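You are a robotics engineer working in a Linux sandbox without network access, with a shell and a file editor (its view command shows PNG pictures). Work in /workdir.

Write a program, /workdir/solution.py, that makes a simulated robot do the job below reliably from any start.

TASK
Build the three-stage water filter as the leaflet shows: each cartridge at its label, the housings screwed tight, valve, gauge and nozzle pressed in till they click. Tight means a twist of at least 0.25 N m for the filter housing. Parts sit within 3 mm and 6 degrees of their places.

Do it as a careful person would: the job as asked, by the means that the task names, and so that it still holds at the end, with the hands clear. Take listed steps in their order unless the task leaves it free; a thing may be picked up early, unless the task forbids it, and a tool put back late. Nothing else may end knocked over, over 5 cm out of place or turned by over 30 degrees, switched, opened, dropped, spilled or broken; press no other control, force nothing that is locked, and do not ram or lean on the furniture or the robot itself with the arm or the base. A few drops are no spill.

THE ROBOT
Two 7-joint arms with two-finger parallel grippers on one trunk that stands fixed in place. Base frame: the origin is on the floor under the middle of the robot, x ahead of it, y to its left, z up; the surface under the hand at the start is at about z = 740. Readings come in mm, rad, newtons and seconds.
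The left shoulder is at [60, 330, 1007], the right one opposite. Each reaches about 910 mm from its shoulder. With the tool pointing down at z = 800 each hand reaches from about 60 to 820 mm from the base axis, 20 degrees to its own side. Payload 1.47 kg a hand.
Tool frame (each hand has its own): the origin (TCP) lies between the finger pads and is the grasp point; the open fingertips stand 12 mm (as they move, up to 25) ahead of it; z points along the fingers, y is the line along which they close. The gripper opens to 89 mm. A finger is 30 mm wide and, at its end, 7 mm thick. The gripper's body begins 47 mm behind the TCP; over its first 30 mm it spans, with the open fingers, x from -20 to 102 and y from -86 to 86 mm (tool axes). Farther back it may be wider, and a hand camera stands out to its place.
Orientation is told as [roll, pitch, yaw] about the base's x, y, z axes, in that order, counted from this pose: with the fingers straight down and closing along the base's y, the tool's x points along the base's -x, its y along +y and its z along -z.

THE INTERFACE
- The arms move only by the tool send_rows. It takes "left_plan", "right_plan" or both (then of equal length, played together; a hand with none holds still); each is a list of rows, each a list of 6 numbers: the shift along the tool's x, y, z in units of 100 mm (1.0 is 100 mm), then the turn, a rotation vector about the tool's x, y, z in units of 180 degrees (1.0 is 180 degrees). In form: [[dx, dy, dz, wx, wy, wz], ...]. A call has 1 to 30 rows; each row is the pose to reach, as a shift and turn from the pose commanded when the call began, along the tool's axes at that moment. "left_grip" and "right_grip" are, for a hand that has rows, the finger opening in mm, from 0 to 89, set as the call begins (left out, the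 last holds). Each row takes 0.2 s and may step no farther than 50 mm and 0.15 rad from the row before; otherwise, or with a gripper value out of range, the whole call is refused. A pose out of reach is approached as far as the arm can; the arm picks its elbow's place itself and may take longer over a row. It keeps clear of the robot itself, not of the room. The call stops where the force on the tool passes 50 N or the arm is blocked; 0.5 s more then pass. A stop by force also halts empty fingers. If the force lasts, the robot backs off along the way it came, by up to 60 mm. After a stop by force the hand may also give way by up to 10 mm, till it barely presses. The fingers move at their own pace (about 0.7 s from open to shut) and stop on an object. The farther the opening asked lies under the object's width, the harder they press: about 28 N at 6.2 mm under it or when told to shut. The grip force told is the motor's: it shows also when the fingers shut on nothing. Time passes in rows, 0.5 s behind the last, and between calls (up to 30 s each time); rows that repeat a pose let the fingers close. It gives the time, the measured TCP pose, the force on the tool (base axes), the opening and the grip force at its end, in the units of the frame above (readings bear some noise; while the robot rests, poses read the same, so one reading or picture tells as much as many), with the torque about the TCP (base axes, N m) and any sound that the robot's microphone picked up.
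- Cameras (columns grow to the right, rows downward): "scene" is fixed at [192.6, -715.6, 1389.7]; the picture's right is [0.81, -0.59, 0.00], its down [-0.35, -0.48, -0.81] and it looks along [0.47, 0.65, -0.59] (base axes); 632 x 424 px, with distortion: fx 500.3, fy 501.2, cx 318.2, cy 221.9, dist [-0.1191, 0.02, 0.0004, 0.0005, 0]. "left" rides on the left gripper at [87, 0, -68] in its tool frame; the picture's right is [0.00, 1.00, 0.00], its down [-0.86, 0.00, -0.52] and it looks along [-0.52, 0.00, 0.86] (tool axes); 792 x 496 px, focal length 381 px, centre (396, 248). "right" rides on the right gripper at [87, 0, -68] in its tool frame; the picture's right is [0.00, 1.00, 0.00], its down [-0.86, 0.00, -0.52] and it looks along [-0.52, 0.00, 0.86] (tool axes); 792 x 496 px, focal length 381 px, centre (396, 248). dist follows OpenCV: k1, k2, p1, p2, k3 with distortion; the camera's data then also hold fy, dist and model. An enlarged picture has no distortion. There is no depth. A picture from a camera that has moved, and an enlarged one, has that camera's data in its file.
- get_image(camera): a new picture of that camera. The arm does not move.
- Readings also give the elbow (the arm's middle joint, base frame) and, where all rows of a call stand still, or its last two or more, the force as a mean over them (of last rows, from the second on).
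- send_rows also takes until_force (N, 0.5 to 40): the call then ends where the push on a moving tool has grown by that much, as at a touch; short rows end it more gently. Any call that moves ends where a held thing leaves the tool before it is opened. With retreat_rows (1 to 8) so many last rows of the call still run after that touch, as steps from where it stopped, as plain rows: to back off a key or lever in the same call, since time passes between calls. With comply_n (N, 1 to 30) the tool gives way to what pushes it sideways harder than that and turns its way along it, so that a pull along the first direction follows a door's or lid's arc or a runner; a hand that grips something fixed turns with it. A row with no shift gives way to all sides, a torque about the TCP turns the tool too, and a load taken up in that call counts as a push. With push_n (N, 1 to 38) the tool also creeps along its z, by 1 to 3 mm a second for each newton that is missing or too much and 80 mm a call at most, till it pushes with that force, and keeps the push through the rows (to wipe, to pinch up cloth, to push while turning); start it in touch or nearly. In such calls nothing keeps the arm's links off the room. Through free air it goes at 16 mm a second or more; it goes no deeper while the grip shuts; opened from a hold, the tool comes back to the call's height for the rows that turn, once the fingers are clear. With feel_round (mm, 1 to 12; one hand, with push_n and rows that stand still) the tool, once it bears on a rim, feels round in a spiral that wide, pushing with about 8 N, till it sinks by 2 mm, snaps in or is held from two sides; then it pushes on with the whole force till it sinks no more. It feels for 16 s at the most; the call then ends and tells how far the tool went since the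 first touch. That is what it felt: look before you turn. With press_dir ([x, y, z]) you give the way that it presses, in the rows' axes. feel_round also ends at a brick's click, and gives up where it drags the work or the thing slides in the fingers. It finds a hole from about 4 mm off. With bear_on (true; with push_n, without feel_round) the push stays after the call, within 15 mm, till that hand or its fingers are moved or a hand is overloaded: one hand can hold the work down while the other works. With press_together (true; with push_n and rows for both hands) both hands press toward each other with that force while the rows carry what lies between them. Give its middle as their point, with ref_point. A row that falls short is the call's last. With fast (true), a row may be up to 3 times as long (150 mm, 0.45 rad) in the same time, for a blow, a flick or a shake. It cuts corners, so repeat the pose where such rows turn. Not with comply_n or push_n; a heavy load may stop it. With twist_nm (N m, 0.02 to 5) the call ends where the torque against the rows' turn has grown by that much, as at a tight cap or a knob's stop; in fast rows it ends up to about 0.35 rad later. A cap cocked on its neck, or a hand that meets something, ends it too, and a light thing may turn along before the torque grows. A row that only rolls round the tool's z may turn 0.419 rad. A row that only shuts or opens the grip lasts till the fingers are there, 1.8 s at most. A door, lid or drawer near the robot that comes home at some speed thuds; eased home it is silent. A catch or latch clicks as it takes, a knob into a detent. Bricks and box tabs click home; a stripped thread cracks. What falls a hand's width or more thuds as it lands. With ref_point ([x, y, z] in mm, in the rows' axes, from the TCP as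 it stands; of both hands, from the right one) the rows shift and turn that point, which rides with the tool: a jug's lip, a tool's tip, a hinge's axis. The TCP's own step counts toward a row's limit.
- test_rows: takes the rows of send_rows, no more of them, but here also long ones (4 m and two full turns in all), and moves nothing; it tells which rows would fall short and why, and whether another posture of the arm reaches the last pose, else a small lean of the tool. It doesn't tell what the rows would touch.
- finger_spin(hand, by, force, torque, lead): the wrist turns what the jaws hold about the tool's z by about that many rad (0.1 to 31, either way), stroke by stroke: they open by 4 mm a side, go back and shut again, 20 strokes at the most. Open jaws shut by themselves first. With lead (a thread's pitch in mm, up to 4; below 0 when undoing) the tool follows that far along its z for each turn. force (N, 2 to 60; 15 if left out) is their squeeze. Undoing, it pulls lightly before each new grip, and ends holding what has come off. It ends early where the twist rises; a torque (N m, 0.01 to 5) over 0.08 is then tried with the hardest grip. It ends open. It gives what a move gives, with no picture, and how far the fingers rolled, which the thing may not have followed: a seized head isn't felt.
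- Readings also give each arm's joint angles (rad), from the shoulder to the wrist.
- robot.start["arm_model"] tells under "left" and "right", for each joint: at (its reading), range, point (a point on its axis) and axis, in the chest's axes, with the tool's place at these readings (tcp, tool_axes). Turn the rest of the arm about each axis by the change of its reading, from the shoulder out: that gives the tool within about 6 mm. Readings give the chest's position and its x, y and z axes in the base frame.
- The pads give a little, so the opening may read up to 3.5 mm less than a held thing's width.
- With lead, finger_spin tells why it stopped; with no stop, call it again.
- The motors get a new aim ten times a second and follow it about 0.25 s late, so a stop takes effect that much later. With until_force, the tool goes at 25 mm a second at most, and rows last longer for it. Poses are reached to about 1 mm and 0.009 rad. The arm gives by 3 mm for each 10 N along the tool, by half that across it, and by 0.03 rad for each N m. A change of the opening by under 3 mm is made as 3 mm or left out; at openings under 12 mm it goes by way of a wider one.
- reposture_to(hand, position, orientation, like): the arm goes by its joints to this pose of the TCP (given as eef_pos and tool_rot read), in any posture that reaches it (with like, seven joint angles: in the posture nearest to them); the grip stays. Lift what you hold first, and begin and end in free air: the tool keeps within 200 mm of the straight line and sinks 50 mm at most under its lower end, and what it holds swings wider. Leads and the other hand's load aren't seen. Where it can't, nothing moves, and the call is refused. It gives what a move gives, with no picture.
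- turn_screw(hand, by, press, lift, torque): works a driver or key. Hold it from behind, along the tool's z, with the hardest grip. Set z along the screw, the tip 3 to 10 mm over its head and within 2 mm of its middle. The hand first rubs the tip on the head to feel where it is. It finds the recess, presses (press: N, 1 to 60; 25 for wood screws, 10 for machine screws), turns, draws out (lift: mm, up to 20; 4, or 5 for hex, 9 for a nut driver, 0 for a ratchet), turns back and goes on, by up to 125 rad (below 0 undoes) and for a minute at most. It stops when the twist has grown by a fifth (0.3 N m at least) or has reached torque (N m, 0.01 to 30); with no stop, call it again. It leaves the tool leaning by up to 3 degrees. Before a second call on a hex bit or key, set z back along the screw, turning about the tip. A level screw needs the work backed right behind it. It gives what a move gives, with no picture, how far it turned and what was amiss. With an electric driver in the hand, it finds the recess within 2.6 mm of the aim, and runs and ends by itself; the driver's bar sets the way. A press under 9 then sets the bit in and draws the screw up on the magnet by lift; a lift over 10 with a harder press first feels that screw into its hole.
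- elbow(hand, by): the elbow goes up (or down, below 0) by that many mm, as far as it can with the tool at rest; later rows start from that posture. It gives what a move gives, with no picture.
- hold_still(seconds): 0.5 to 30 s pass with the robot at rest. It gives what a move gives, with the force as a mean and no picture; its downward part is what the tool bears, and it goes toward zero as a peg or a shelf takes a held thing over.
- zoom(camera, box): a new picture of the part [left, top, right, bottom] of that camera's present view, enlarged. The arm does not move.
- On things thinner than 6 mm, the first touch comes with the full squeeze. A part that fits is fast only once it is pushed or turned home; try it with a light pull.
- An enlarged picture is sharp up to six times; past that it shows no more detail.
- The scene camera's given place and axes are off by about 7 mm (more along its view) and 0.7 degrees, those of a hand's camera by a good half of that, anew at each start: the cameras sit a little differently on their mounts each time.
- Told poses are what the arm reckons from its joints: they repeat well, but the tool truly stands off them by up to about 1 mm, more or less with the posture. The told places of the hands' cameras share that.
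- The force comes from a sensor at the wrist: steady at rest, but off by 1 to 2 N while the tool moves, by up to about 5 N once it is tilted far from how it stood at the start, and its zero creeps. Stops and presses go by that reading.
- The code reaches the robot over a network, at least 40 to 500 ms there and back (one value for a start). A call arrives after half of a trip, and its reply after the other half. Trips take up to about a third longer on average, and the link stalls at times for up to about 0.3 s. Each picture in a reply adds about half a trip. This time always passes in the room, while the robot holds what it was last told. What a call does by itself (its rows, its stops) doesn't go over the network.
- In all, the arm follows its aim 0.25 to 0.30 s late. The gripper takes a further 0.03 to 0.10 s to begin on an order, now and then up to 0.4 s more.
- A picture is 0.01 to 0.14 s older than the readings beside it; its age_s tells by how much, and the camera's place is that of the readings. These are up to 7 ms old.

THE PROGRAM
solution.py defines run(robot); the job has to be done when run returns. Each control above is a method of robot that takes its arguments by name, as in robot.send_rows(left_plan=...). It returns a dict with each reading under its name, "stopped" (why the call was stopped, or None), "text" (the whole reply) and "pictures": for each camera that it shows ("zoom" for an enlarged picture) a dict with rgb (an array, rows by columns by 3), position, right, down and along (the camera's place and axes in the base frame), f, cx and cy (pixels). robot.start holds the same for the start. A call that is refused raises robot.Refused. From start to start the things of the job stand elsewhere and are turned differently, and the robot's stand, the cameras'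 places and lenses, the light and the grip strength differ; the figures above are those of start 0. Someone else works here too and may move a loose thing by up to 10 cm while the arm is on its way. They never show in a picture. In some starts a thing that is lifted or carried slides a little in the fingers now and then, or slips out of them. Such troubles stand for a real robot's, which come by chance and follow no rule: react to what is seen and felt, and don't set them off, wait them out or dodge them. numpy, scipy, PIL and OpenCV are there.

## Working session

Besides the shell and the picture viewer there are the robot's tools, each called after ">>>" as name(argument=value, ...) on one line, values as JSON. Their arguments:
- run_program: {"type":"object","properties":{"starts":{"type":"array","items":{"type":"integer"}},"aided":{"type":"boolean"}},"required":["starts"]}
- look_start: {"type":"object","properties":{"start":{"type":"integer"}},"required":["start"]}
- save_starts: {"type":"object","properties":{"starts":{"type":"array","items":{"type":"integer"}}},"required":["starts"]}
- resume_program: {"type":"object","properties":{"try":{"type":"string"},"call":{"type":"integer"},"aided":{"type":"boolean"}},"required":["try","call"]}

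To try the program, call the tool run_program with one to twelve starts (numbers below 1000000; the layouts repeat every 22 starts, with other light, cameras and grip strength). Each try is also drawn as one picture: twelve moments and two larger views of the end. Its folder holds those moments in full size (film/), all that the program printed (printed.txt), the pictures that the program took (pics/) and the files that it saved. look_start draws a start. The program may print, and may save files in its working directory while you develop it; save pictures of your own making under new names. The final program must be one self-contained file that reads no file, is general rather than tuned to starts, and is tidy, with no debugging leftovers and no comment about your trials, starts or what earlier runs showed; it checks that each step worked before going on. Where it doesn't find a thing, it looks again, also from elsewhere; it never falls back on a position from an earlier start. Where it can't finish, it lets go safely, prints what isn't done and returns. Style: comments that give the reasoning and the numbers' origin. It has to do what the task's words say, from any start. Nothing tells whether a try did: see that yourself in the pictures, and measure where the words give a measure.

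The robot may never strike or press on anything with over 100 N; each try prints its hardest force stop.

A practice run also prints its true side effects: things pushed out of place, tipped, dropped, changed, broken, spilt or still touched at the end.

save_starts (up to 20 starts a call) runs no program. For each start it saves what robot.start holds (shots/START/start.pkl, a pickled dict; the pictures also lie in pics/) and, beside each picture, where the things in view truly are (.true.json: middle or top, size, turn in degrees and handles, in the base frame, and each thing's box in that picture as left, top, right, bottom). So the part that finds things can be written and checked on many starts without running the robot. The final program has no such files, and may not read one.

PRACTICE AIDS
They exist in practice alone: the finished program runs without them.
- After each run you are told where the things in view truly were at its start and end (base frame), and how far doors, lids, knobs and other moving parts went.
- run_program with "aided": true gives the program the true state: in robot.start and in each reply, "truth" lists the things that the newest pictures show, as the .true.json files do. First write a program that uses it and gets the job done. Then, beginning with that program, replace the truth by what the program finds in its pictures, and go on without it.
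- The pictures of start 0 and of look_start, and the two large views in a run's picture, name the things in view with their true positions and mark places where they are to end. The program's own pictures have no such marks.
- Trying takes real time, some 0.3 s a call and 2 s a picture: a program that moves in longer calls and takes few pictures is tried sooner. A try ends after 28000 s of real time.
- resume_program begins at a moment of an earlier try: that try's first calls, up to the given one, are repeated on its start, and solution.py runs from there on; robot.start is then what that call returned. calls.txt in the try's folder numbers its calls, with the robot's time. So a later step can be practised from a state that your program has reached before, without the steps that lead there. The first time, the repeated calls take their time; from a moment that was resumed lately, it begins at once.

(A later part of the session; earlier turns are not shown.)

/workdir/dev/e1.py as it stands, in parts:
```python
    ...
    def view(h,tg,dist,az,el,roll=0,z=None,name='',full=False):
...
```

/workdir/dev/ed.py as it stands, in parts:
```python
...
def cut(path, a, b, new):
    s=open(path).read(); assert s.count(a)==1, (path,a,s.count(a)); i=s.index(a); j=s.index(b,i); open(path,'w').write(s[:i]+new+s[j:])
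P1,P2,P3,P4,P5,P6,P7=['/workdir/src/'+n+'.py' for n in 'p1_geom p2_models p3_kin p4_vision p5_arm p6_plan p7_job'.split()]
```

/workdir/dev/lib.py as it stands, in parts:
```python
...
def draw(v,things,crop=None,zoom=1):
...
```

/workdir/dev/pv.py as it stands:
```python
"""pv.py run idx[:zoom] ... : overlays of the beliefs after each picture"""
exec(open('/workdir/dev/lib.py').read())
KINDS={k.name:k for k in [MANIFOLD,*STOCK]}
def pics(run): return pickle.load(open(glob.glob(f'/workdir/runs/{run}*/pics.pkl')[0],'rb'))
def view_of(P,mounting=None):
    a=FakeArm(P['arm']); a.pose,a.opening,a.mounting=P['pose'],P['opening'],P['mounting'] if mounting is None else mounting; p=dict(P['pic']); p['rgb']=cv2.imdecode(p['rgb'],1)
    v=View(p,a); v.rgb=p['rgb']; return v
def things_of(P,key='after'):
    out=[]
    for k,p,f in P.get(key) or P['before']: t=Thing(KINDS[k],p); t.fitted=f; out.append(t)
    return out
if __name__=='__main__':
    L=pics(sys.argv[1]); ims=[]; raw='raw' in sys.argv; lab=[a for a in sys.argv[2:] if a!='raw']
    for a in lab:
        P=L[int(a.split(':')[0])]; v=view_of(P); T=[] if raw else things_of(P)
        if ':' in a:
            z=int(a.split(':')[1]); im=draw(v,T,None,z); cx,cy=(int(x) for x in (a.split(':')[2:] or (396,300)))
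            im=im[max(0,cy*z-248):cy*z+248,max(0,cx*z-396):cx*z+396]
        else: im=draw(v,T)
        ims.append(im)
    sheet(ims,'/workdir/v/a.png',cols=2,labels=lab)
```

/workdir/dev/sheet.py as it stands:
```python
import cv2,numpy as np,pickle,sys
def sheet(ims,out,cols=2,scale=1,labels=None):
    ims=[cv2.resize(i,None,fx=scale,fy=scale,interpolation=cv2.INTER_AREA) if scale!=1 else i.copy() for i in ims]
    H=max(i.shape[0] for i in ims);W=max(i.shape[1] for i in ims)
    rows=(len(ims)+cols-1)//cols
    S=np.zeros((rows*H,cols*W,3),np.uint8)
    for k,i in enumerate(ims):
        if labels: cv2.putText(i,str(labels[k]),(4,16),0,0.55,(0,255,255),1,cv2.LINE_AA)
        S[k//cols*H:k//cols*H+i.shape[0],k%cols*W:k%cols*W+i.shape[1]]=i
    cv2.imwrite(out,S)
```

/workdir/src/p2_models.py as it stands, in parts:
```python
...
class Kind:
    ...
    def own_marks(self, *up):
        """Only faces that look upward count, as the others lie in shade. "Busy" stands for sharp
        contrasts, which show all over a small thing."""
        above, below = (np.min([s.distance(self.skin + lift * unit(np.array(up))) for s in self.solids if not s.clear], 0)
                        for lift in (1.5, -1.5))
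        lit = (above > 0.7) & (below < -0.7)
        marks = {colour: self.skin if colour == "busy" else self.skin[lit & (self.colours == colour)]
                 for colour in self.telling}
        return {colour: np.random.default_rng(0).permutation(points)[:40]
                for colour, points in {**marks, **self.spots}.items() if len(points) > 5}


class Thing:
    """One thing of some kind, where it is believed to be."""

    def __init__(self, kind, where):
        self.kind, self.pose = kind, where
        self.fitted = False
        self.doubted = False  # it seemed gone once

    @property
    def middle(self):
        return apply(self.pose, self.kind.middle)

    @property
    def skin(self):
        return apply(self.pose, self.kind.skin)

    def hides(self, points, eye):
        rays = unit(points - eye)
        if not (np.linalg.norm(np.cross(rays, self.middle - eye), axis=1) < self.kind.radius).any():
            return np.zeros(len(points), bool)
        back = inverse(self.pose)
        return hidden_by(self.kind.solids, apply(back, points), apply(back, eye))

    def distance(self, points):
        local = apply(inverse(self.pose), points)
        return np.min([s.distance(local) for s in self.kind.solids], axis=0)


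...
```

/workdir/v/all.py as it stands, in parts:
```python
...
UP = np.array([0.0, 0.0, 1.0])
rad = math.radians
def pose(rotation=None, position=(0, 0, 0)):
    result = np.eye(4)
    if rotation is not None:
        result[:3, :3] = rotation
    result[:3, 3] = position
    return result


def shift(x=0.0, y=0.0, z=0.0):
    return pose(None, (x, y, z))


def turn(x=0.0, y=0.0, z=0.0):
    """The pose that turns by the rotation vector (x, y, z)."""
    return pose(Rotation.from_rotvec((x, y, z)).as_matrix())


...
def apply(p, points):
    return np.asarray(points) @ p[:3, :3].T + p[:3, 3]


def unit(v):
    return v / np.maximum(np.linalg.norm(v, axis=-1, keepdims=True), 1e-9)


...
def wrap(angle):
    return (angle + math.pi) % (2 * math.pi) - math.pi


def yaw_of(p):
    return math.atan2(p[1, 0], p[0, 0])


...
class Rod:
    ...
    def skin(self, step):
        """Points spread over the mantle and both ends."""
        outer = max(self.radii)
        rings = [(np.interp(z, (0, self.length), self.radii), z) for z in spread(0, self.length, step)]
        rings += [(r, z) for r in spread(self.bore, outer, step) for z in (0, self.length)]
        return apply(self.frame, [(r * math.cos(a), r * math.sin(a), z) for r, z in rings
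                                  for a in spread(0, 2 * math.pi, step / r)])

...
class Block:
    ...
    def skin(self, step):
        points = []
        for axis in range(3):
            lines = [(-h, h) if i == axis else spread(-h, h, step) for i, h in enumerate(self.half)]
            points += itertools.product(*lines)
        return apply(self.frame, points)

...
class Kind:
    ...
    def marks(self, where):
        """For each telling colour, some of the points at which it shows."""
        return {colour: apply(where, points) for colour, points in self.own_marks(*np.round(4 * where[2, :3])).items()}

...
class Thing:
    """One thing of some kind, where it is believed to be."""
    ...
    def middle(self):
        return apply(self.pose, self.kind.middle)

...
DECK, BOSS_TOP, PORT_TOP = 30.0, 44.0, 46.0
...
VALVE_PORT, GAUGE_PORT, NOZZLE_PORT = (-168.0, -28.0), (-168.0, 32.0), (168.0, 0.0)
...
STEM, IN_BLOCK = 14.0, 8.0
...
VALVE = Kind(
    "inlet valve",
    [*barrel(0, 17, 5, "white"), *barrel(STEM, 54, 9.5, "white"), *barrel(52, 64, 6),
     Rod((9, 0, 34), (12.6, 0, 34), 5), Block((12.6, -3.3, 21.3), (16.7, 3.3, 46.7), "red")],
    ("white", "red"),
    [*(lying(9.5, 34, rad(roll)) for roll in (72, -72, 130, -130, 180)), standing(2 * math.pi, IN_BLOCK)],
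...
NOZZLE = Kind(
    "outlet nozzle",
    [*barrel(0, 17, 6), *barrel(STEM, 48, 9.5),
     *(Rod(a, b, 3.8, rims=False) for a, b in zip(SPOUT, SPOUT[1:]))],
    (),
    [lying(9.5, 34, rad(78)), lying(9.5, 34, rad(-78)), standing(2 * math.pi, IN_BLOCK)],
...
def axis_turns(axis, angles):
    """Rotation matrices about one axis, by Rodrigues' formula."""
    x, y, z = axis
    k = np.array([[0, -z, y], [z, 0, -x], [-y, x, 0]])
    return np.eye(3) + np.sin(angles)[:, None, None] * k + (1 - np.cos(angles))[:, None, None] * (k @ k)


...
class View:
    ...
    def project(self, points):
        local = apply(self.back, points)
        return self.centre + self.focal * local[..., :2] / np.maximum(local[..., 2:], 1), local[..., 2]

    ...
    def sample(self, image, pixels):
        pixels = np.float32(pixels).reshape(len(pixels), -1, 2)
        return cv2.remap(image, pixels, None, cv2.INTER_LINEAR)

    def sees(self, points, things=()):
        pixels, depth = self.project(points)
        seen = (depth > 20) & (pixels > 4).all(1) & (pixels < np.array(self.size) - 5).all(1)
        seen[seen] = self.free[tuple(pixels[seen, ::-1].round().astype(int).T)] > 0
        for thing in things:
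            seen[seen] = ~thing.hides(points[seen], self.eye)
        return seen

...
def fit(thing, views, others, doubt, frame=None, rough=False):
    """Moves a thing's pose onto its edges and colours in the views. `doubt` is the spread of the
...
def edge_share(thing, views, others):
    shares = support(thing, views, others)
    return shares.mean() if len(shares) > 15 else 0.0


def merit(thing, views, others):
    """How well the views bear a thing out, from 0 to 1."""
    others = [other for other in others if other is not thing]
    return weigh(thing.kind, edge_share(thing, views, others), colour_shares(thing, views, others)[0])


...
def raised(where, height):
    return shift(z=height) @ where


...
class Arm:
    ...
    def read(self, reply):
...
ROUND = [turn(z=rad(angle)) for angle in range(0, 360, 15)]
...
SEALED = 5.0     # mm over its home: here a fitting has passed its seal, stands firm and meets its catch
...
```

```bash
cd /workdir; cat v/dry.txt | tail -5; ps aux | grep python | head
```

```text
14: views [4, 4] srR0/0(1.8) cock0.0 srR0/0(0.8) cock0.0 srR0/0(0.8) cock0.0 pgR15/15(0.1)w38> ivL15/15(0.2)w26> onR45/45(1.8)w19> ctR15/15(0.1) ctR15/15(0.1) ctR15/15(0.1) scL0/0(0.0) ccL0/0(0.0) rcR0/0(0.0) fhL30/60(0.4) fhL50/40(1.1) fhL51/40(1.3) ivL50/40(0.3)w26 i3 i3 pgL0/0(0.0)w38 i3 i3 i3 onL40/50(0.6)w19 i3 i3 i3 calls 494 repos 177 82s
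15: views [4, 4] srR0/0(0.8) cock0.0 srR0/0(0.8) cock0.0 srR0/0(1.5) cock0.0 pgR15/15(1.0)w18> ivR15/15(1.8)w63> onR0/0(0.8)w19> ctR15/15(0.1) ctR15/15(0.1) ctR15/15(0.1) scL0/0(0.0) ccL15/15(0.1) rcR15/15(0.1) fhL30/60(0.6) fhL41/50(1.2) fhL61/30(1.2) ivL30/60(0.4)w26 i3 i3 pgR50/40(0.9)w38 i3 i3 onR40/50(0.4)w19 i3 i3 calls 465 repos 159 96s
16: views [4, 4] srR0/0(0.8) cock0.0 srR0/0(0.8) cock0.0 srR0/0(1.2) cock0.0 ivL30/30(1.2)w29s-10> SLIDE ctR15/15(0.1) ctR15/15(0.1) ctR15/15(0.1) scL0/0(0.0) ccL15/15(0.1) rcR0/0(0.0) fhL50/40(0.3) fhL60/30(0.6) fhL41/50(1.4) ivR50/40(0.4)w26 i3 i3 pgR15/15(1.5)w38 i3 i3 onR30/60(1.7)w19 i3 i3 i3 calls 461 repos 165 116s
17: views [4, 4] srR0/0(0.8) cock0.0 srR0/0(0.8) cock0.0 srR0/0(0.9) cock0.0 pgR0/0(0.2)w38> ivR45/45(2.1)w38s34> ctR15/15(0.1) ctR15/15(0.1) ctR15/15(0.1) scL0/0(0.0) ccL15/15(0.1) rcR0/0(0.0) fhL15/15(0.1) fhL50/40(0.4) fhL15/75(1.4) ivR30/60(0.4)w26 i3 i3 pgL0/0(0.0)w38 i3 i3 i3 onR50/40(1.0)w19 i3 i3 calls 462 repos 156 68s
18: views [4, 4] srR16/16(2.9) cock0.0 srR0/0(0.9) cock0.0 srR16/16(2.8) cock0.0 pgR45/45(0.9)w38> ivR15/15(2.2)w64> ctR30/30(0.2) ctR15/15(0.1) ctR15/15(0.1) scL0/0(0.0) ccL15/15(0.1) rcR0/0(0.0) fhL30/60(0.5) fhL50/40(0.6) fhL40/50(0.6) ivL60/30(0.3)w26 i3 i3 pgL0/0(0.0)w38 i3 i3 onR15/15(0.5)w38 i3 i3 calls 440 repos 148 84s
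agent     8709  0.0  0.0   4320  2696 ?        S    05:41   0:00 grep python
```

```bash
cd /workdir; sed -n 700,775p runs/046_start2/log.txt | cut -c1-220; cat dev/lib.py
```

```text
> insert inlet valve
  # 487 1324s R send 5  [351.8   9.1 903.2] F [-1.2  1.1 -0.5] Tz -0.16 w 26.4  
  # 488 reposture_to REFUSED it found no way there; nothing moved
  # 489 1326s R send 2  [394.3  23.9 899.7] F [-1.   0.9 -0.7] Tz -0.12 w 26.4  
  # 490 1327s R send 2  [435.2  36.  902.1] F [-0.3  0.6  0. ] Tz -0.06 w 26.4  
  # 491 1328s R send 2  [468.6  44.7 907.7] F [-1.   1.  -0.8] Tz -0.09 w 26.4  
  # 492 1330s R send 2  [498.   51.5 917.6] F [-0.5  0.3 -0.9] Tz -0.03 w 26.4  
  # 493 1331s R send 2  [520.   56.5 930.1] F [-0.2  0.4 -0.9] Tz -0.02 w 26.4  
  # 494 1333s R repo   [601.   53.1 915.5] F [ 0.1 -0.1 -0.2] Tz 0.01 w 26.4  
  # 495 1334s R send 3  [601.   53.2 856.1] F [ 0.2 -0.3  0.3] Tz 0.03 w 26.4  
  # 496 picture 73 right aim
  > measure_load
  < measure_load [614.   36.8 810.1] share 0.53 err [0.7 0.1 0.2] tilt 1/0 yaw 35/123.0
  > mouth inlet valve
  < mouth [ 0.2  0.2 45.9]
  # 497 1336s R send 1  [600.3  53.6 845.5] F [ 0.2 -0.3 -0.1] Tz 0.03 w 26.4  
  > lower
    # 498 1340s R send 16 {'until_force': 3.5} [600.1  53.7 828. ] F [-1.1 -1.6  2.7] Tz -0.01 w 26.4  
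    # 499 1342s R send 7 {'until_force': 3.5} [600.1  53.9 826.9] F [ 0.2 -0.6  0.9] Tz 0.03 w 26.4 stopped in row 4 (right hand): the force on the tool changed by as much as was asked; the commanded pose now lies on the
    # 500 1343s R send 7 {'until_force': 3.5} [600.1  53.9 826.9] F [ 0.6 -0.3  0.9] Tz 0.02 w 26.4 stopped in row 3 (right hand): the force on the tool changed by as much as was asked; the commanded pose now lies on the
  # 501 picture 74 right push_past_seal
  > measure_load
  < measure_load [613.1  37.5 781.6] share 0.58 err [ 0.9 -0.2 -0.4] tilt 0/0 yaw 37/123.0
  > press
    # 502 1345s R send 1  [600.1  53.9 826.9] F [-0.2 -0.6  2.4] Tz 0.0 w 26.4  
    # 503 1346s R send 1  [600.3  53.9 826.7] F [-1.1 -1.5  6.9] Tz -0.06 w 26.4  
    # 504 1347s R send 1  [600.1  53.5 823.3] F [-1.4 -1.9  6. ] Tz -0.05 w 26.4  
    # 505 1348s R send 1  [600.   54.  823.1] F [0.7 0.1 1.4] Tz 0.03 w 26.4  
  # 506 1349s R send 1  [600.   54.  823.1] F [ 1.1  0.  -1.1] Tz 0.05 w 26.4  
  # 507 1350s R send 1 {'right_grip': 41.4} [600.1  53.9 824.4] F [ 0.4 -0.1  0.2] Tz 0.0 w 41.1  
  # 508 1353s R send 7  [599.6  53.7 893.3] F [ 0.5 -0.3 -0.1] Tz 0.01 w 41.1  
> seat inlet valve
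  > inspect inlet valve
    # 509 1356s R repo   [640.9  21.  943.9] F [ 0.4 -0.2 -0.5] Tz 0.02 w 41.1  
    # 510 1358s R send 1 {'right_grip': 89.0} [640.8  20.8 943.7] F [ 0.4 -0.2 -0.5] Tz 0.01 w 88.9  
    # 511 picture 75 right pictures_from
    # 512 1360s R repo   [646.5  -2.4 952.6] F [0.3 0.  0.1] Tz 0.0 w 88.9  
    # 513 1362s R repo   [544.4  37.6 929. ] F [-0.4  0.2  0.1] Tz 0.01 w 88.9  
    # 514 picture 76 right pictures_from
    # 515 1365s R repo   [635.8  24.6 953.2] F [0.1 0.1 0.1] Tz 0.0 w 88.9  
    # 516 1367s R repo   [612.8  69.8 943.8] F [ 0.   0.1 -0.3] Tz 0.02 w 88.9  
    # 517 picture 77 right pictures_from
  < inspect foot 778.0 err [ 0.9 -0.5 -0. ] tilt 1/0 yaw 33/123.0
  # 518 1371s R send 1 {'right_grip': 26.0} [612.8  69.8 943.9] F [-0.2  0.1 -0.2] Tz 0.02 w 26.0  
  # 519 1374s R repo   [614.1  55.  923.3] F [ 0.1 -0.1 -0.2] Tz 0.02 w 26.0  
  # 520 1376s R repo   [613.6  37.3 902.2] F [ 0.2  0.  -0.2] Tz 0.02 w 26.0  
  # 521 1381s R send 18 {'until_force': 5} [613.6  37.8 857.6] F [ 0.1  0.1 -0.2] Tz 0.02 w 26.0  
  # 522 1382s R send 1 {'right_grip': 0.0} [613.7  37.7 857.6] F [ 0.4  0.  -0.3] Tz 0.02 w 11.7  
  # 523 1387s R send 20  [612.7  38.4 858.1] F [-0.4  1.3 -0.2] Tz 0.03 w 11.7  
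  # 524 1388s R send 1  [612.7  38.  858.1] F [-0.2  2.4  1.4] Tz 0.02 w 11.7  
  > press
    # 525 1389s R send 1  [612.9  36.9 858.1] F [-0.5  2.2  2.2] Tz 0.01 w 11.7  
    # 526 1390s R send 1  [612.9  37.4 857.7] F [-1.1  0.5  6.4] Tz 0.02 w 11.7  
    # 527 1391s R send 1  [613.5  38.2 857.3] F [-1.1 -0.4  9.8] Tz 0.02 w 11.7  
    # 528 1392s R send 1  [613.1  39.  856.6] F [ 0.  -0.6 12.4] Tz 0.02 w 11.7  
    # 529 1393s R send 1  [613.1  38.8 856.1] F [ 2.   0.  13.8] Tz 0.01 w 11.7  
    # 530 1394s R send 1  [611.5  38.7 855.6] F [ 2.1 -0.1 16.7] Tz 0.05 w 11.7  
    # 531 1395s R send 1  [611.4  38.5 855.2] F [ 1.2 -0.5 20.1] Tz 0.03 w 11.7  
    # 532 1396s R send 1  [611.3  37.6 850.3] F [ 1.2 -1.5 18.6] Tz -0.04 w 11.7  ['heard: snap']
    # 533 1397s R send 1  [611.8  37.4 850.3] F [-2.9  0.7  1.5] Tz 0.01 w 11.7  
  # 534 1398s R send 1 {'right_grip': 26.0} [612.9  37.1 849.8] F [ 0.3  0.1 -0.5] Tz 0.01 w 25.5  
  # 535 1401s R send 7  [612.4  37.4 920.1] F [ 0.2  0.  -0.4] Tz 0.02 w 25.5  
  > inspect inlet valve
    # 536 1403s R repo   [640.7  21.3 943.4] F [ 0.4  0.  -0.2] Tz 0.03 w 25.5  
    # 537 1404s R send 1 {'right_grip': 89.0} [640.8  21.1 944.1] F [ 0.2  0.3 -0.1] Tz 0.02 w 88.9  
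    # 538 picture 78 right pictures_from
    # 539 1407s R repo   [645.6  -0.8 952.8] F [0.4 0.1 0.1] Tz 0.0 w 88.9  
    # 540 1408s R repo   [544.2  37.1 928.9] F [-0.4  0.4  0. ] Tz -0.02 w 88.9  
    # 541 picture 79 right pictures_from
    # 542 1411s R repo   [635.5  24.9 953.4] F [ 0.2  0.1 -0.1] Tz 0.0 w 88.9  
    # 543 1414s R repo   [612.5  70.6 943.9] F [ 0.2  0.1 -0.6] Tz 0.02 w 88.9  
    # 544 picture 80 right pictures_from
  < inspect foot 771.7 err [ 1.  -1.2 -0.3] tilt 1/0 yaw 177/-101.0
==  13 pressure gauge call 544 t 1414 cpu 129
> take pressure gauge
  > come_to pressure gauge
import sys,pickle,time,glob,os
sys.path.insert(0,'/workdir/dev')
from sheet import sheet
PARTS=sorted(glob.glob('/workdir/src/p*.py'))
exec(compile(''.join(open(p).read() for p in PARTS),'/workdir/v/all.py','exec')); open('/workdir/v/all.py','w').write(''.join(open(p).read() for p in PARTS))
np.set_printoptions(precision=2,suppress=True,linewidth=170)
def load(n):
    L=pickle.load(open(f'/workdir/data/s{n}.pkl','rb')); T={}
    for l in L:
        for t in l[4] or []: T[(t['name'],tuple(t['centre']))]=t
    return L[:-1],L[-1][3],list(T.values())
class FakeArm:
    def __init__(s,h): s.name=h; s.mounting=np.eye(4)
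def views_of(L):
    arms={h:FakeArm(h) for h in('left','right')}; V=[]
    for tag,h,p,r,_ in L:
        a=arms[h]; a.pose=pose(Rotation.from_euler('xyz',r[h+'_tool_rot']).as_matrix()@TOOL_DOWN,r[h+'_eef_pos']); a.opening=r[h+'_grip_width']
        v=View(p,a); v.tag=tag; v.rgb=p['rgb']; V.append(v)
    return arms,V
def draw(v,things,crop=None,zoom=1):
    im=np.ascontiguousarray(v.rgb[...,::-1]).copy()
    if zoom!=1: im=cv2.resize(im,None,fx=zoom,fy=zoom,interpolation=cv2.INTER_CUBIC)
    for t in things:
        e=Edges(t,v,[o for o in things if o is not t]); d,w=e.nearest(3)
        for u,dd,ww in zip(e.pixels,d,w):
            u=(u+.5)*zoom-.5; cv2.circle(im,(int(u[0]*16),int(u[1]*16)),14,(0,255,0) if ww>.4 and abs(dd)<1.5 else (255,0,255),-1,cv2.LINE_AA,4)
    if crop is not None:
        c=(v.project(np.array([crop[0]]))[0][0]*zoom).astype(int); h=crop[1]
        im=cv2.copyMakeBorder(im,2*h,2*h,2*h,2*h,0); c=np.clip(c,-h,np.array(v.size)*zoom+h-1).astype(int)+2*h; im=im[c[1]-h:c[1]+h,c[0]-h:c[0]+h].copy()
    return im
```

```bash
cd /workdir; cat > dev/t28.py <<'E'
exec(open('/workdir/dev/pv.py').read().split("\nif __name__")[0])
L=pics(sys.argv[1]); ims=[]; name=sys.argv[2]
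for i in map(int,sys.argv[3:]):
    P=L[i]; v=view_of(P); T=things_of(L[max(map(int,sys.argv[3:]))])
    t=[t for t in T if t.kind.name==name][0]
    ims.append(draw(v,[],(t.middle,200),4)); ims.append(draw(v,[t],(t.middle,200),4))
    print([ (x['name'],x['yaw'],x['centre'],x.get('handles')) for x in P['truth'] if x['name']==name], math.degrees(yaw_of(t.pose)), v.eye)
sheet(ims[::2]+ims[1::2],'/workdir/v/a.png',cols=len(ims)//2)
E
python3 dev/t28.py 046_start2 "inlet valve" 78 79 80
```

```text
[('inlet valve', -101.0, [608.0, 39.0, 804.0], None)] 177.2285393558172 [ 714.48  -19.01 1007.61]
[('inlet valve', -101.0, [608.0, 39.0, 804.0], None)] 177.2285393558172 [ 559.07   39.26 1032.95]
[('inlet valve', -101.0, [608.0, 39.0, 804.0], None)] 177.2285393558172 [ 611.66  153.61 1007.71]
```

View /workdir/v/a.png

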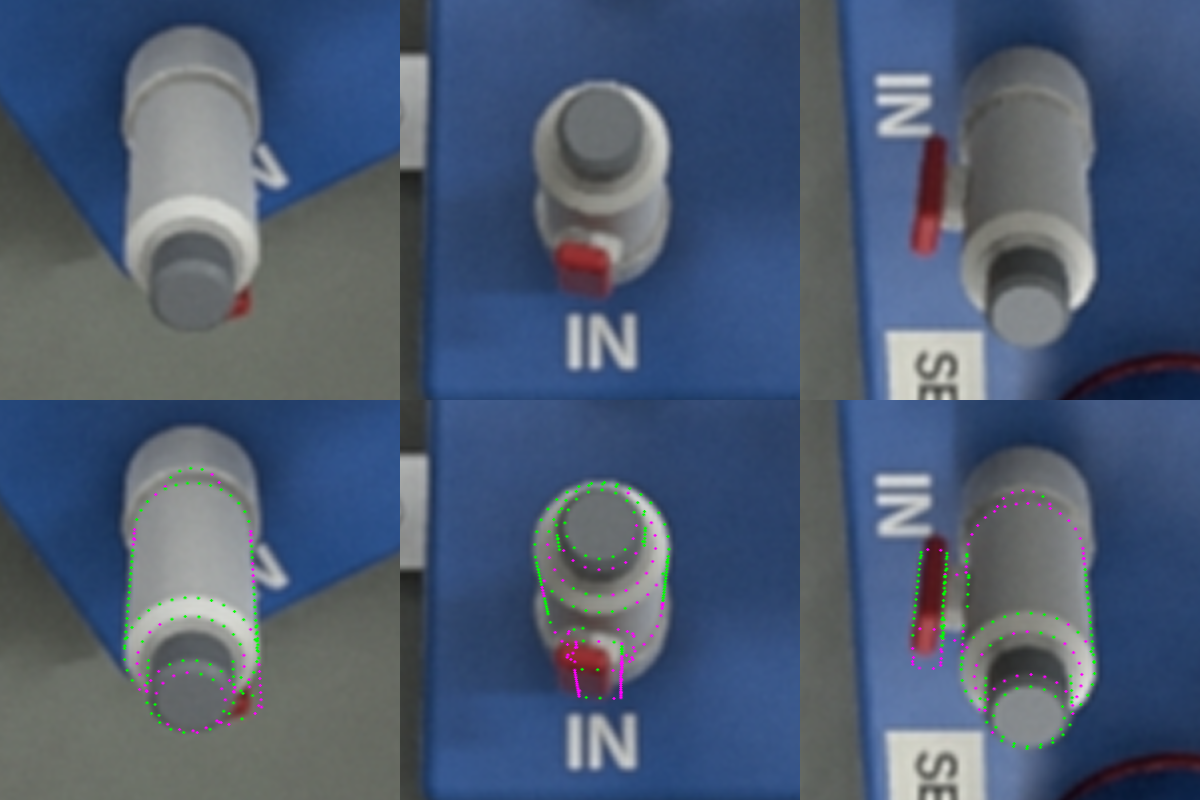

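```bash
cd /workdir; grep -H "< inspect\|> inspect" runs/*/log.txt | grep -A1 "> inspect" | grep -v "^--" | paste - - | sed -E 's/runs\/([0-9]+_start[0-9]+)\/log.txt: +> inspect/\1/; s/runs.*< inspect//' 
```

```text
038_start0 inlet valve	 foot 780.0 err [ 0.2  0.3 -0.1] tilt 3/3 yaw -50/39.0
038_start0 inlet valve	 foot 772.8 err [ 0.7 -0.2  0.8] tilt 0/0 yaw -178/-90.0
038_start0 pressure gauge	 foot 773.6 err [ 0.5 -0.1  0.6] tilt 1/0 yaw -129/-129.0
038_start0 pressure gauge	 foot 774.1 err [0.4 0.9 1.1] tilt 1/0 yaw -90/-91.0
038_start0 outlet nozzle	 foot 784.1 err [1.  0.8 1.9] tilt 6/7 yaw -167/-166.0
038_start0 outlet nozzle	 foot 772.4 err [-0.1  1.2 -0.6] tilt 3/2 yaw -97/-91.0
038_start0 outlet nozzle	 foot 772.0 err [ 0.4  0.8 -0.7] tilt 0/1 yaw -90/-91.0
040_start2 inlet valve	 foot 777.8 err [ 0.4  0.2 -0.2] tilt 1/2 yaw -59/33.0
040_start2 inlet valve	 foot 772.1 err [ 1.1 -0.6  0.1] tilt 1/1 yaw -180/-89.0
042_start1 inlet valve	 foot 777.1 err [ 0.3  1.4 -0.1] tilt 3/3 yaw 93/-177.0
042_start1 inlet valve	 foot 773.1 err [1.  0.5 1. ] tilt 1/0 yaw -179/-90.0
042_start1 pressure gauge	 foot 773.1 err [0.6 0.3 0.1] tilt 0/0 yaw -126/-125.0
042_start1 pressure gauge	 foot 772.4 err [0.8 0.7 0.4] tilt 0/0 yaw -89/-90.0
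042_start1 outlet nozzle	 foot 777.5 err [ 1.4  1.5 -0. ] tilt 2/2 yaw -166/-165.0
042_start1 outlet nozzle	 foot 772.2 err [ 0.6  1.3 -0.4] tilt 1/1 yaw -95/-90.0
042_start1 outlet nozzle	 foot 772.7 err [ 1.3  1.5 -0. ] tilt 1/1 yaw -90/-90.0
046_start2 inlet valve	 foot 778.0 err [ 0.9 -0.5 -0. ] tilt 1/0 yaw 33/123.0
046_start2 inlet valve	 foot 771.7 err [ 1.  -1.2 -0.3] tilt 1/0 yaw 177/-101.0
046_start2 pressure gauge	 foot 772.9 err [ 0.6 -0.4 -0.1] tilt 1/0 yaw -68/-67.0
046_start2 pressure gauge	 foot 771.7 err [ 0.5 -0.2 -0.3] tilt 1/0 yaw -86/-88.0
046_start2 pressure gauge	 foot 772.2 err [ 0.7 -0.4  0.2] tilt 1/0 yaw -89/-91.0
046_start2 outlet nozzle	 foot 778.4 err [-0.1 -1.   0.8] tilt 1/2 yaw 47/59.0
046_start2 outlet nozzle	 foot 772.2 err [ 0.4  0.  -0.8] tilt 2/3 yaw -92/-91.0
```

```bash
cd /workdir; for r in 038_start0 040_start2 042_start1 046_start2; do awk -v r=$r '/> inspect/{name=$3" "$4; p=""} /picture .* pictures_from/{p=p" "$4} /< inspect/{print r"|"name"|"p}' runs/$r/log.txt; done > v/insp.txt; cat v/insp.txt; python3 dev/t28.py 046_start2 "outlet nozzle" $(grep "046.*nozzle" v/insp.txt | head -1 | cut -d'|' -f3)
```

```text
038_start0|inlet valve| 4 5 6
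038_start0|inlet valve| 7 8 9
038_start0|pressure gauge| 14 15 16
038_start0|pressure gauge| 17 18 19
038_start0|outlet nozzle| 24 25 26
038_start0|outlet nozzle| 27 28 29
038_start0|outlet nozzle| 30 31 32
040_start2|inlet valve| 95 96 97
040_start2|inlet valve| 98 99 100
042_start1|inlet valve| 115 116 117
042_start1|inlet valve| 122 123 124
042_start1|pressure gauge| 134 135 136
042_start1|pressure gauge| 137 138 139
042_start1|outlet nozzle| 143 144 145
042_start1|outlet nozzle| 150 151 152
042_start1|outlet nozzle| 153 154 155
046_start2|inlet valve| 75 76 77
046_start2|inlet valve| 78 79 80
046_start2|pressure gauge| 84 85 86
046_start2|pressure gauge| 87 88 89
046_start2|pressure gauge| 90 91 92
046_start2|outlet nozzle| 97 98 99
046_start2|outlet nozzle| 100 101 102
[('outlet nozzle', 59.0, [647.0, -290.0, 818.0], None)] 46.83791212880676 [ 640.75 -240.12 1041.18]
[('outlet nozzle', 59.0, [647.0, -290.0, 818.0], None)] 46.83791212880676 [ 541.2  -240.73 1018.28]
[('outlet nozzle', 59.0, [647.0, -290.0, 818.0], None)] 46.83791212880676 [ 526.59 -297.74 1018.49]
```

View /workdir/v/a.png

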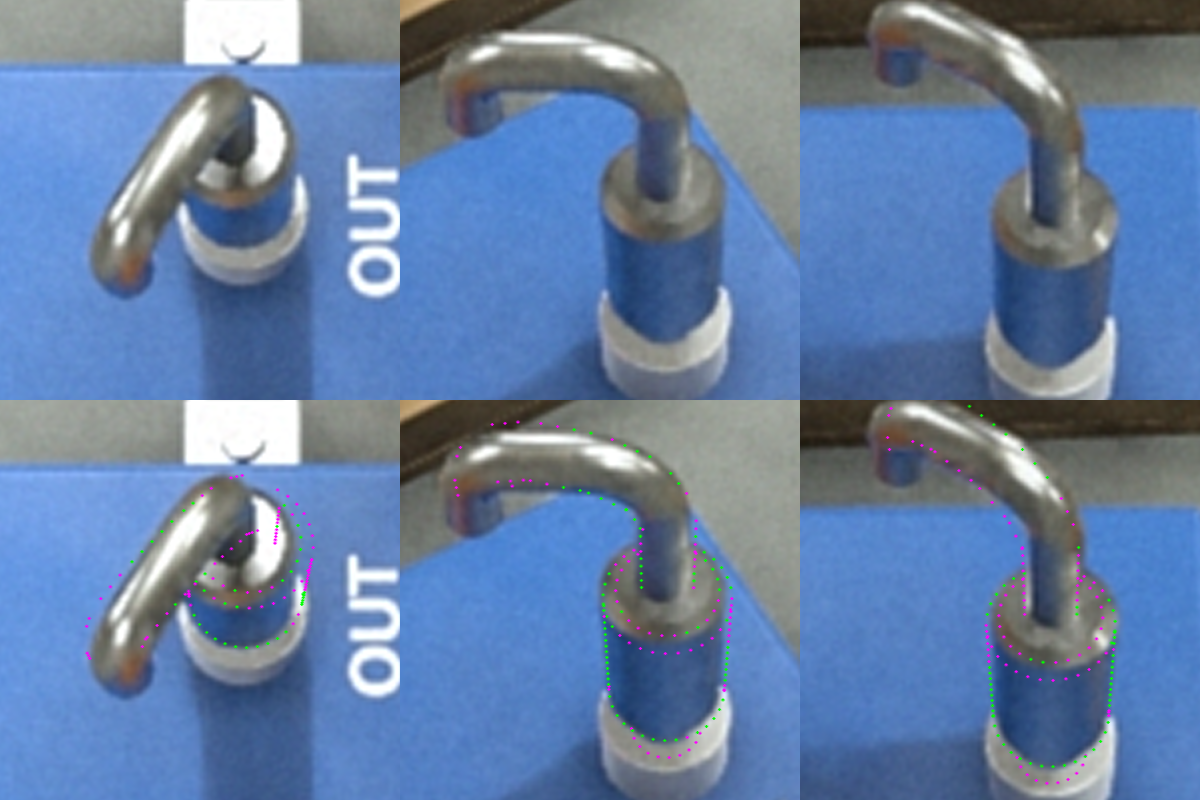

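```bash
cd /workdir; cat > dev/t29.py <<'E'
exec(open('/workdir/dev/pv.py').read().split("\nif __name__")[0])
def pointer_turn(thing, views, points, colour, others=()):
    angles = np.radians(np.arange(360))
    turned = points @ axis_turns(UP, angles).transpose(0, 2, 1)
    tinge = sum(view.sample(view.colours[colour], view.project(apply(thing.pose, turned))[0]).mean(1) for view in views)
    peak = np.maximum(tinge - (tinge.max() + np.median(tinge)) / 2, 0)
    return np.angle(peak @ np.exp(1j * angles)), tinge
cache={}
for line in open('/workdir/v/insp.txt'):
    run,name,idx=line.strip().split('|'); idx=list(map(int,idx.split()))
    if name not in sys.argv[1]: continue
    if run not in cache: cache[run]=pics(run)
    L=cache[run]; V=[view_of(L[i]) for i in idx]; T=things_of(L[idx[-1]]); t=[t for t in T if t.kind.name==name][0]
    tr=[x for x in L[idx[0]]['truth'] if x['name']==name][0]
    true=rad(tr['yaw']-90*(t.kind is VALVE))
    out=[]
    if t.kind is VALVE:
        for pts in (VALVE.solids[-1].skin(2), np.array([(14.6,0,z) for z in range(24,45,2)]), np.array([(14.6,0,z) for z in range(36,45,1)])):
            for col in ('red','pink'):
                a,tinge=pointer_turn(t,V,pts,col); out.append(math.degrees(wrap(yaw_of(t.pose)+a-true)))
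        out+=[math.degrees(wrap(yaw_of(t.pose)+pointer_turn(t,[v],VALVE.solids[-1].skin(2),'red')[0]-true)) for v in V]
    print(run,name,f'was {math.degrees(wrap(yaw_of(t.pose)-true)):.1f}',np.round(out,1))
E
python3 dev/t29.py "inlet valve"
```

```text
038_start0 inlet valve was 1.5 [ 1.1  0.3  0.4  0.4  0.7  0.3 -0.4  2.2  1.2]
038_start0 inlet valve was 1.6 [-4.5 -0.2 -0.2 -0.4 -0.4 -0.5 -8.9 -0.5  1.6]
040_start2 inlet valve was -2.0 [ 0.6 -2.1 -1.7 -4.1 -2.1 -2.4  0.4 -1.1  3.5]
040_start2 inlet valve was -1.0 [ 4.1  1.2  1.3  1.2 -0.4  0.1  1.2 -1.   7.3]
042_start1 inlet valve was -0.0 [-0.8  2.   2.8  6.   5.5  5.8 -7.7  6.1 -0.4]
042_start1 inlet valve was 1.4 [-1.   0.3 -1.9 -1.9 -2.  -3.3 -1.4 -4.   4.2]
046_start2 inlet valve was -0.2 [-0.3 -0.9 -0.8 -0.9 -0.6 -0.7  5.3 -1.3 -3. ]
046_start2 inlet valve was 8.2 [ 1.8  1.2  0.1 -1.1 -0.5 -0.4  8.6 -1.8  5.3]
```

```bash
cd /workdir; cat > dev/t29.py <<'E'
exec(open('/workdir/dev/pv.py').read().split("\nif __name__")[0])
cache={}
def strategy(thing,views,others,seat,stages,step=2):
    guesses = [Thing(thing.kind, raised(seat, height) @ spin) for height in (-4, 3) for spin in ROUND[::step]]
    for doubt, keep, rough in stages:
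        if doubt is None:
            guesses=[Thing(thing.kind, g.pose@turn(z=rad(a))) for g in guesses for a in keep]; continue
        for guess in guesses: fit(guess, views, others, doubt, seat, rough=rough)
        guesses = sorted(guesses, key=lambda guess: -merit(guess, views, others))[:keep]
    return guesses[0]
A=((0.4, 0.4, 2.5, 0.03, 0.03, 0.15), 4, True); B=((0.3, 0.3, 1, 0.02, 0.02, 0.07), 1, False); B3=(B[0],3,False)
Y=((0,0,0,0,0,0.15),3,False); F=((0.2,0.2,0.5,0.01,0.01,0.03),1,False)
S={'old':[A,B],'yaw':[A,B3,Y,F],'fan':[A,B,(None,(-14,-7,0,7,14),0),((0.3,0.3,1,0.02,0.02,0.04),1,False)],
   'fan2':[A,(B[0],2,False),(None,(-12,-6,0,6,12),0),((0.3,0.3,1,0.02,0.02,0.04),3,False),Y,F]}
for line in open('/workdir/v/insp.txt'):
    run,name,idx=line.strip().split('|'); idx=list(map(int,idx.split()))
    if name not in sys.argv[1]: continue
    if run not in cache: cache[run]=pics(run)
    L=cache[run]; V=[view_of(L[i]) for i in idx]; T=things_of(L[idx[-1]]); t=[t for t in T if t.kind.name==name][0]
    tr=[x for x in L[idx[0]]['truth'] if x['name']==name][0]
    true=rad(tr['yaw']-90*(t.kind is VALVE)); others=[o for o in T if o is not t]
    port=VALVE_PORT if t.kind is VALVE else NOZZLE_PORT
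    seat=T[0].pose@shift(*port,PORT_TOP-STEM+SEALED); out=''
    for k,st in S.items():
        t0=time.time(); g=strategy(t,V,others,seat,st); out+=f' | {k} {math.degrees(wrap(yaw_of(g.pose)-true)):5.1f} z{g.middle[2]-tr["centre"][2]:4.1f} m{merit(g,V,others):.2f} {time.time()-t0:.0f}s'
    print(run,name[-5:],out,flush=True)
E
export OMP_NUM_THREADS=1; python3 dev/t29.py "inlet valve outlet nozzle"
```

```text
038_start0 valve  | old  -0.0 z 0.1 m0.18 1s | yaw  -0.0 z 0.1 m0.18 1s | fan   0.0 z 0.2 m0.18 1s | fan2  -0.3 z 0.2 m0.18 2s
038_start0 valve  | old   1.2 z 0.8 m0.16 1s | yaw   1.5 z 0.7 m0.16 1s | fan   1.4 z 0.7 m0.16 1s | fan2   1.3 z 0.7 m0.16 2s
038_start0 ozzle  | old  -0.8 z-0.8 m0.27 1s | yaw  -0.3 z-0.9 m0.27 2s | fan  -0.5 z-0.9 m0.27 2s | fan2  -0.2 z-0.9 m0.27 3s
038_start0 ozzle  | old   1.6 z-1.2 m0.25 1s | yaw  -0.1 z-1.3 m0.25 2s | fan  -1.6 z-1.4 m0.25 2s | fan2  -1.2 z-1.5 m0.25 2s
038_start0 ozzle  | old   4.2 z-0.2 m0.27 1s | yaw   0.7 z-1.0 m0.27 2s | fan   1.5 z-1.0 m0.27 2s | fan2   0.9 z-1.0 m0.27 3s
040_start2 valve  | old  -1.5 z-0.2 m0.18 1s | yaw  -1.3 z-0.1 m0.18 1s | fan  -1.4 z-0.1 m0.18 1s | fan2  -1.5 z-0.1 m0.18 2s
040_start2 valve  | old  -2.7 z 0.4 m0.16 1s | yaw  -1.0 z 0.4 m0.16 1s | fan  -8.8 z 0.3 m0.17 1s | fan2   0.3 z 0.3 m0.16 2s
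042_start1 valve  | old   2.9 z 0.7 m0.17 1s | yaw   1.9 z 0.5 m0.17 1s | fan   2.2 z 0.4 m0.17 1s | fan2   0.7 z 0.4 m0.17 2s
042_start1 valve  | old   2.4 z 0.5 m0.17 1s | yaw   0.8 z 0.5 m0.17 1s | fan   1.3 z 0.5 m0.17 1s | fan2   0.2 z 0.4 m0.17 2s
042_start1 ozzle  | old  -0.7 z-0.0 m0.25 1s | yaw  -0.7 z-0.2 m0.24 2s | fan  -0.6 z-0.2 m0.24 2s | fan2  -0.8 z-0.3 m0.24 3s
042_start1 ozzle  | old  -4.5 z-0.4 m0.27 1s | yaw   0.8 z-0.0 m0.27 2s | fan  -0.1 z-0.7 m0.26 1s | fan2   0.3 z-0.6 m0.27 2s
042_start1 ozzle  | old   0.2 z-0.0 m0.27 1s | yaw  -2.1 z 0.8 m0.28 2s | fan   0.1 z-0.3 m0.28 2s | fan2   0.6 z-0.4 m0.28 2s
046_start2 valve  | old  -0.6 z-0.1 m0.18 1s | yaw  -0.1 z-0.1 m0.18 1s | fan  -0.2 z-0.1 m0.18 1s | fan2   0.0 z-0.1 m0.18 2s
046_start2 valve  | old   9.0 z-0.4 m0.17 1s | yaw   2.1 z-0.4 m0.18 1s | fan   1.8 z-0.4 m0.18 1s | fan2   2.1 z-0.4 m0.18 2s
046_start2 ozzle  | old -12.2 z 0.8 m0.25 1s | yaw  -7.7 z 0.8 m0.23 2s | fan  -8.1 z 0.8 m0.22 2s | fan2  -3.9 z 0.5 m0.22 3s
046_start2 ozzle  | old  -1.1 z-0.8 m0.25 1s | yaw  -1.3 z-1.0 m0.24 2s | fan   5.9 z-0.9 m0.26 2s | fan2   5.5 z-1.1 m0.27 3s
```

```bash
cd /workdir; cat > dev/t30.py <<'E'
exec(open('/workdir/dev/pv.py').read().split("\nif __name__")[0])
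cache={}
for line in open('/workdir/v/insp.txt'):
    run,name,idx=line.strip().split('|'); idx=list(map(int,idx.split()))
    if run not in cache: cache[run]=pics(run)
    L=cache[run]; V=[view_of(L[i]) for i in idx]; T=things_of(L[idx[-1]]); t=[t for t in T if t.kind.name==name][0]
    others=[o for o in T if o is not t]; out={}
    for colour,points in t.kind.marks(t.pose).items():
        seen=[v.sees(points,[t,*others]) for v in V]
        out[colour]=(len(points),int(np.sum(seen)),round(float(np.concatenate([v.sample(v.colours[colour],v.project(points[s])[0]).ravel() for v,s in zip(V,seen) if s.any()]+[[0]]).mean()/255),2))
    # the same thing at an empty spot of the deck
    ghost=Thing(t.kind,T[0].pose@shift(-168 if t.kind is not NOZZLE else 168,0 if t.kind is not NOZZLE else 35,36))
    fit(ghost,V,others,(0.4,0.4,2.5,0.03,0.03,0.15))
    print(run,name,f'merit {merit(t,V,others):.2f} edges {edge_share(t,V,others):.2f}',out,f'ghost {merit(ghost,V,others):.2f}')
E
export OMP_NUM_THREADS=1; python3 dev/t30.py
```

```text
038_start0 inlet valve merit 0.18 edges 0.57 {} ghost 0.02
038_start0 inlet valve merit 0.16 edges 0.50 {} ghost 0.02
038_start0 pressure gauge merit 0.49 edges 0.69 {'dark': (40, 10, 0.26), 'white': (40, 69, 0.8), 'busy': (40, 39, 0.4)} ghost 0.01
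038_start0 pressure gauge merit 0.55 edges 0.71 {'dark': (40, 15, 0.48), 'white': (40, 69, 0.8), 'busy': (40, 39, 0.46)} ghost 0.02
038_start0 outlet nozzle merit 0.29 edges 0.41 {'gleam': (27, 6, 0.86)} ghost 0.01
038_start0 outlet nozzle merit 0.25 edges 0.49 {'gleam': (27, 6, 0.85)} ghost 0.01
038_start0 outlet nozzle merit 0.27 edges 0.59 {'gleam': (27, 6, 0.86)} ghost 0.01
040_start2 inlet valve merit 0.18 edges 0.57 {} ghost 0.02
040_start2 inlet valve merit 0.16 edges 0.51 {} ghost 0.02
042_start1 inlet valve merit 0.17 edges 0.53 {} ghost 0.01
042_start1 inlet valve merit 0.17 edges 0.54 {} ghost 0.01
042_start1 pressure gauge merit 0.58 edges 0.73 {'dark': (40, 15, 0.57), 'white': (40, 69, 0.8), 'busy': (40, 41, 0.43)} ghost 0.04
042_start1 pressure gauge merit 0.57 edges 0.74 {'dark': (40, 15, 0.41), 'white': (40, 69, 0.84), 'busy': (40, 42, 0.46)} ghost 0.05
042_start1 outlet nozzle merit 0.25 edges 0.57 {'gleam': (27, 6, 0.85)} ghost 0.01
042_start1 outlet nozzle merit 0.27 edges 0.53 {'gleam': (27, 6, 0.85)} ghost 0.00
042_start1 outlet nozzle merit 0.27 edges 0.56 {'gleam': (27, 6, 0.86)} ghost 0.00
046_start2 inlet valve merit 0.18 edges 0.58 {} ghost 0.02
046_start2 inlet valve merit 0.17 edges 0.54 {} ghost 0.02
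046_start2 pressure gauge merit 0.58 edges 0.73 {'dark': (40, 11, 0.51), 'white': (40, 69, 0.8), 'busy': (40, 38, 0.52)} ghost 0.01
046_start2 pressure gauge merit 0.58 edges 0.72 {'dark': (40, 11, 0.59), 'white': (40, 69, 0.83), 'busy': (40, 38, 0.45)} ghost 0.02
046_start2 pressure gauge merit 0.57 edges 0.72 {'dark': (40, 12, 0.51), 'white': (40, 69, 0.83), 'busy': (40, 38, 0.44)} ghost 0.02
046_start2 outlet nozzle merit 0.25 edges 0.41 {'gleam': (27, 6, 0.55)} ghost 0.01
046_start2 outlet nozzle merit 0.25 edges 0.61 {'gleam': (27, 10, 0.89)} ghost 0.00
```

```bash
cd /workdir; cat > /tmp/e.py <<'E'
exec(open('/workdir/dev/ed.py').read())
cut(P2,'''        """Only faces that look upward count''','''

class Thing:''','''        """Faces that look upward count if there are any, as the others lie in shade. "Busy" stands
        for sharp contrasts, which show all over a small thing."""
        above, below = (np.min([s.distance(self.skin + lift * unit(np.array(up))) for s in self.solids if not s.clear], 0)
                        for lift in (1.5, -1.5))
        for counted in ((above > 0.7) & (below < -0.7), True):
            marks = {colour: self.skin if colour == "busy" else self.skin[counted & (self.colours == colour)]
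                     for colour in self.telling}
            marks = {colour: np.random.default_rng(0).permutation(points)[:40]
                     for colour, points in {**marks, **self.spots}.items() if len(points) > 5}
            if marks:
                break
        return marks
''')
E
cat dev/ed.py; python3 /tmp/e.py; sed -n 45,68p src/p2_models.py; export OMP_NUM_THREADS=1; python3 dev/t30.py | grep valve;  python3 dev/t29.py "inlet valve"
```

```text
def sub(path, a, b):
    s=open(path).read(); assert s.count(a)==1, (path, a, s.count(a)); open(path,'w').write(s.replace(a,b))
def cut(path, a, b, new):
    s=open(path).read(); assert s.count(a)==1, (path,a,s.count(a)); i=s.index(a); j=s.index(b,i); open(path,'w').write(s[:i]+new+s[j:])
P1,P2,P3,P4,P5,P6,P7=['/workdir/src/'+n+'.py' for n in 'p1_geom p2_models p3_kin p4_vision p5_arm p6_plan p7_job'.split()]
    def marks(self, where):
        """For each telling colour, some of the points at which it shows."""
        return {colour: apply(where, points) for colour, points in self.own_marks(*np.round(4 * where[2, :3])).items()}

    @functools.lru_cache(None)
    def own_marks(self, *up):
        """Faces that look upward count if there are any, as the others lie in shade. "Busy" stands
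        for sharp contrasts, which show all over a small thing."""
        above, below = (np.min([s.distance(self.skin + lift * unit(np.array(up))) for s in self.solids if not s.clear], 0)
                        for lift in (1.5, -1.5))
        for counted in ((above > 0.7) & (below < -0.7), True):
            marks = {colour: self.skin if colour == "busy" else self.skin[counted & (self.colours == colour)]
                     for colour in self.telling}
            marks = {colour: np.random.default_rng(0).permutation(points)[:40]
                     for colour, points in {**marks, **self.spots}.items() if len(points) > 5}
            if marks:
                break
        return marks


class Thing:
    """One thing of some kind, where it is believed to be."""

    def __init__(self, kind, where):
038_start0 inlet valve merit 0.41 edges 0.57 {'white': (40, 34, 0.43), 'red': (40, 50, 0.61)} ghost 0.00
038_start0 inlet valve merit 0.36 edges 0.50 {'white': (40, 30, 0.63), 'red': (40, 47, 0.42)} ghost 0.00
040_start2 inlet valve merit 0.38 edges 0.57 {'white': (40, 34, 0.39), 'red': (40, 36, 0.47)} ghost 0.00
040_start2 inlet valve merit 0.32 edges 0.51 {'white': (40, 30, 0.45), 'red': (40, 46, 0.31)} ghost 0.00
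042_start1 inlet valve merit 0.38 edges 0.53 {'white': (40, 30, 0.4), 'red': (40, 28, 0.59)} ghost 0.00
042_start1 inlet valve merit 0.34 edges 0.54 {'white': (40, 32, 0.37), 'red': (40, 49, 0.42)} ghost 0.00
046_start2 inlet valve merit 0.41 edges 0.58 {'white': (40, 31, 0.45), 'red': (40, 52, 0.55)} ghost 0.01
046_start2 inlet valve merit 0.34 edges 0.54 {'white': (40, 31, 0.5), 'red': (40, 51, 0.29)} ghost 0.01
038_start0 valve  | old  -0.0 z 0.1 m0.42 1s | yaw  -0.0 z 0.1 m0.42 2s | fan  -0.0 z 0.1 m0.42 2s | fan2   0.8 z 0.1 m0.42 3s
038_start0 valve  | old   1.2 z 0.8 m0.37 1s | yaw   1.4 z 0.7 m0.37 2s | fan   1.4 z 0.7 m0.37 2s | fan2   1.3 z 0.7 m0.37 3s
040_start2 valve  | old  -1.4 z-0.2 m0.38 1s | yaw  -1.3 z-0.1 m0.38 2s | fan   1.9 z-0.1 m0.38 2s | fan2  -0.9 z-0.1 m0.38 3s
040_start2 valve  | old  -2.5 z 0.4 m0.32 1s | yaw  -1.4 z 0.3 m0.33 2s | fan   3.4 z 0.3 m0.34 2s | fan2  -0.1 z 0.2 m0.34 3s
042_start1 valve  | old   0.8 z 1.1 m0.38 1s | yaw   0.6 z 0.8 m0.38 2s | fan  -4.5 z 0.5 m0.38 2s | fan2   0.7 z 0.2 m0.38 3s
042_start1 valve  | old  -0.7 z 1.0 m0.35 1s | yaw  -0.1 z 0.9 m0.35 2s | fan  -0.5 z 0.8 m0.35 2s | fan2  -0.5 z 0.7 m0.36 3s
046_start2 valve  | old  -0.6 z-0.1 m0.41 1s | yaw  -0.1 z-0.1 m0.41 2s | fan  -0.2 z-0.1 m0.41 2s | fan2   0.0 z-0.1 m0.41 3s
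046_start2 valve  | old   0.5 z-0.2 m0.37 1s | yaw   0.5 z-0.3 m0.37 2s | fan   0.5 z-0.3 m0.37 2s | fan2   1.2 z-0.3 m0.37 3s
```

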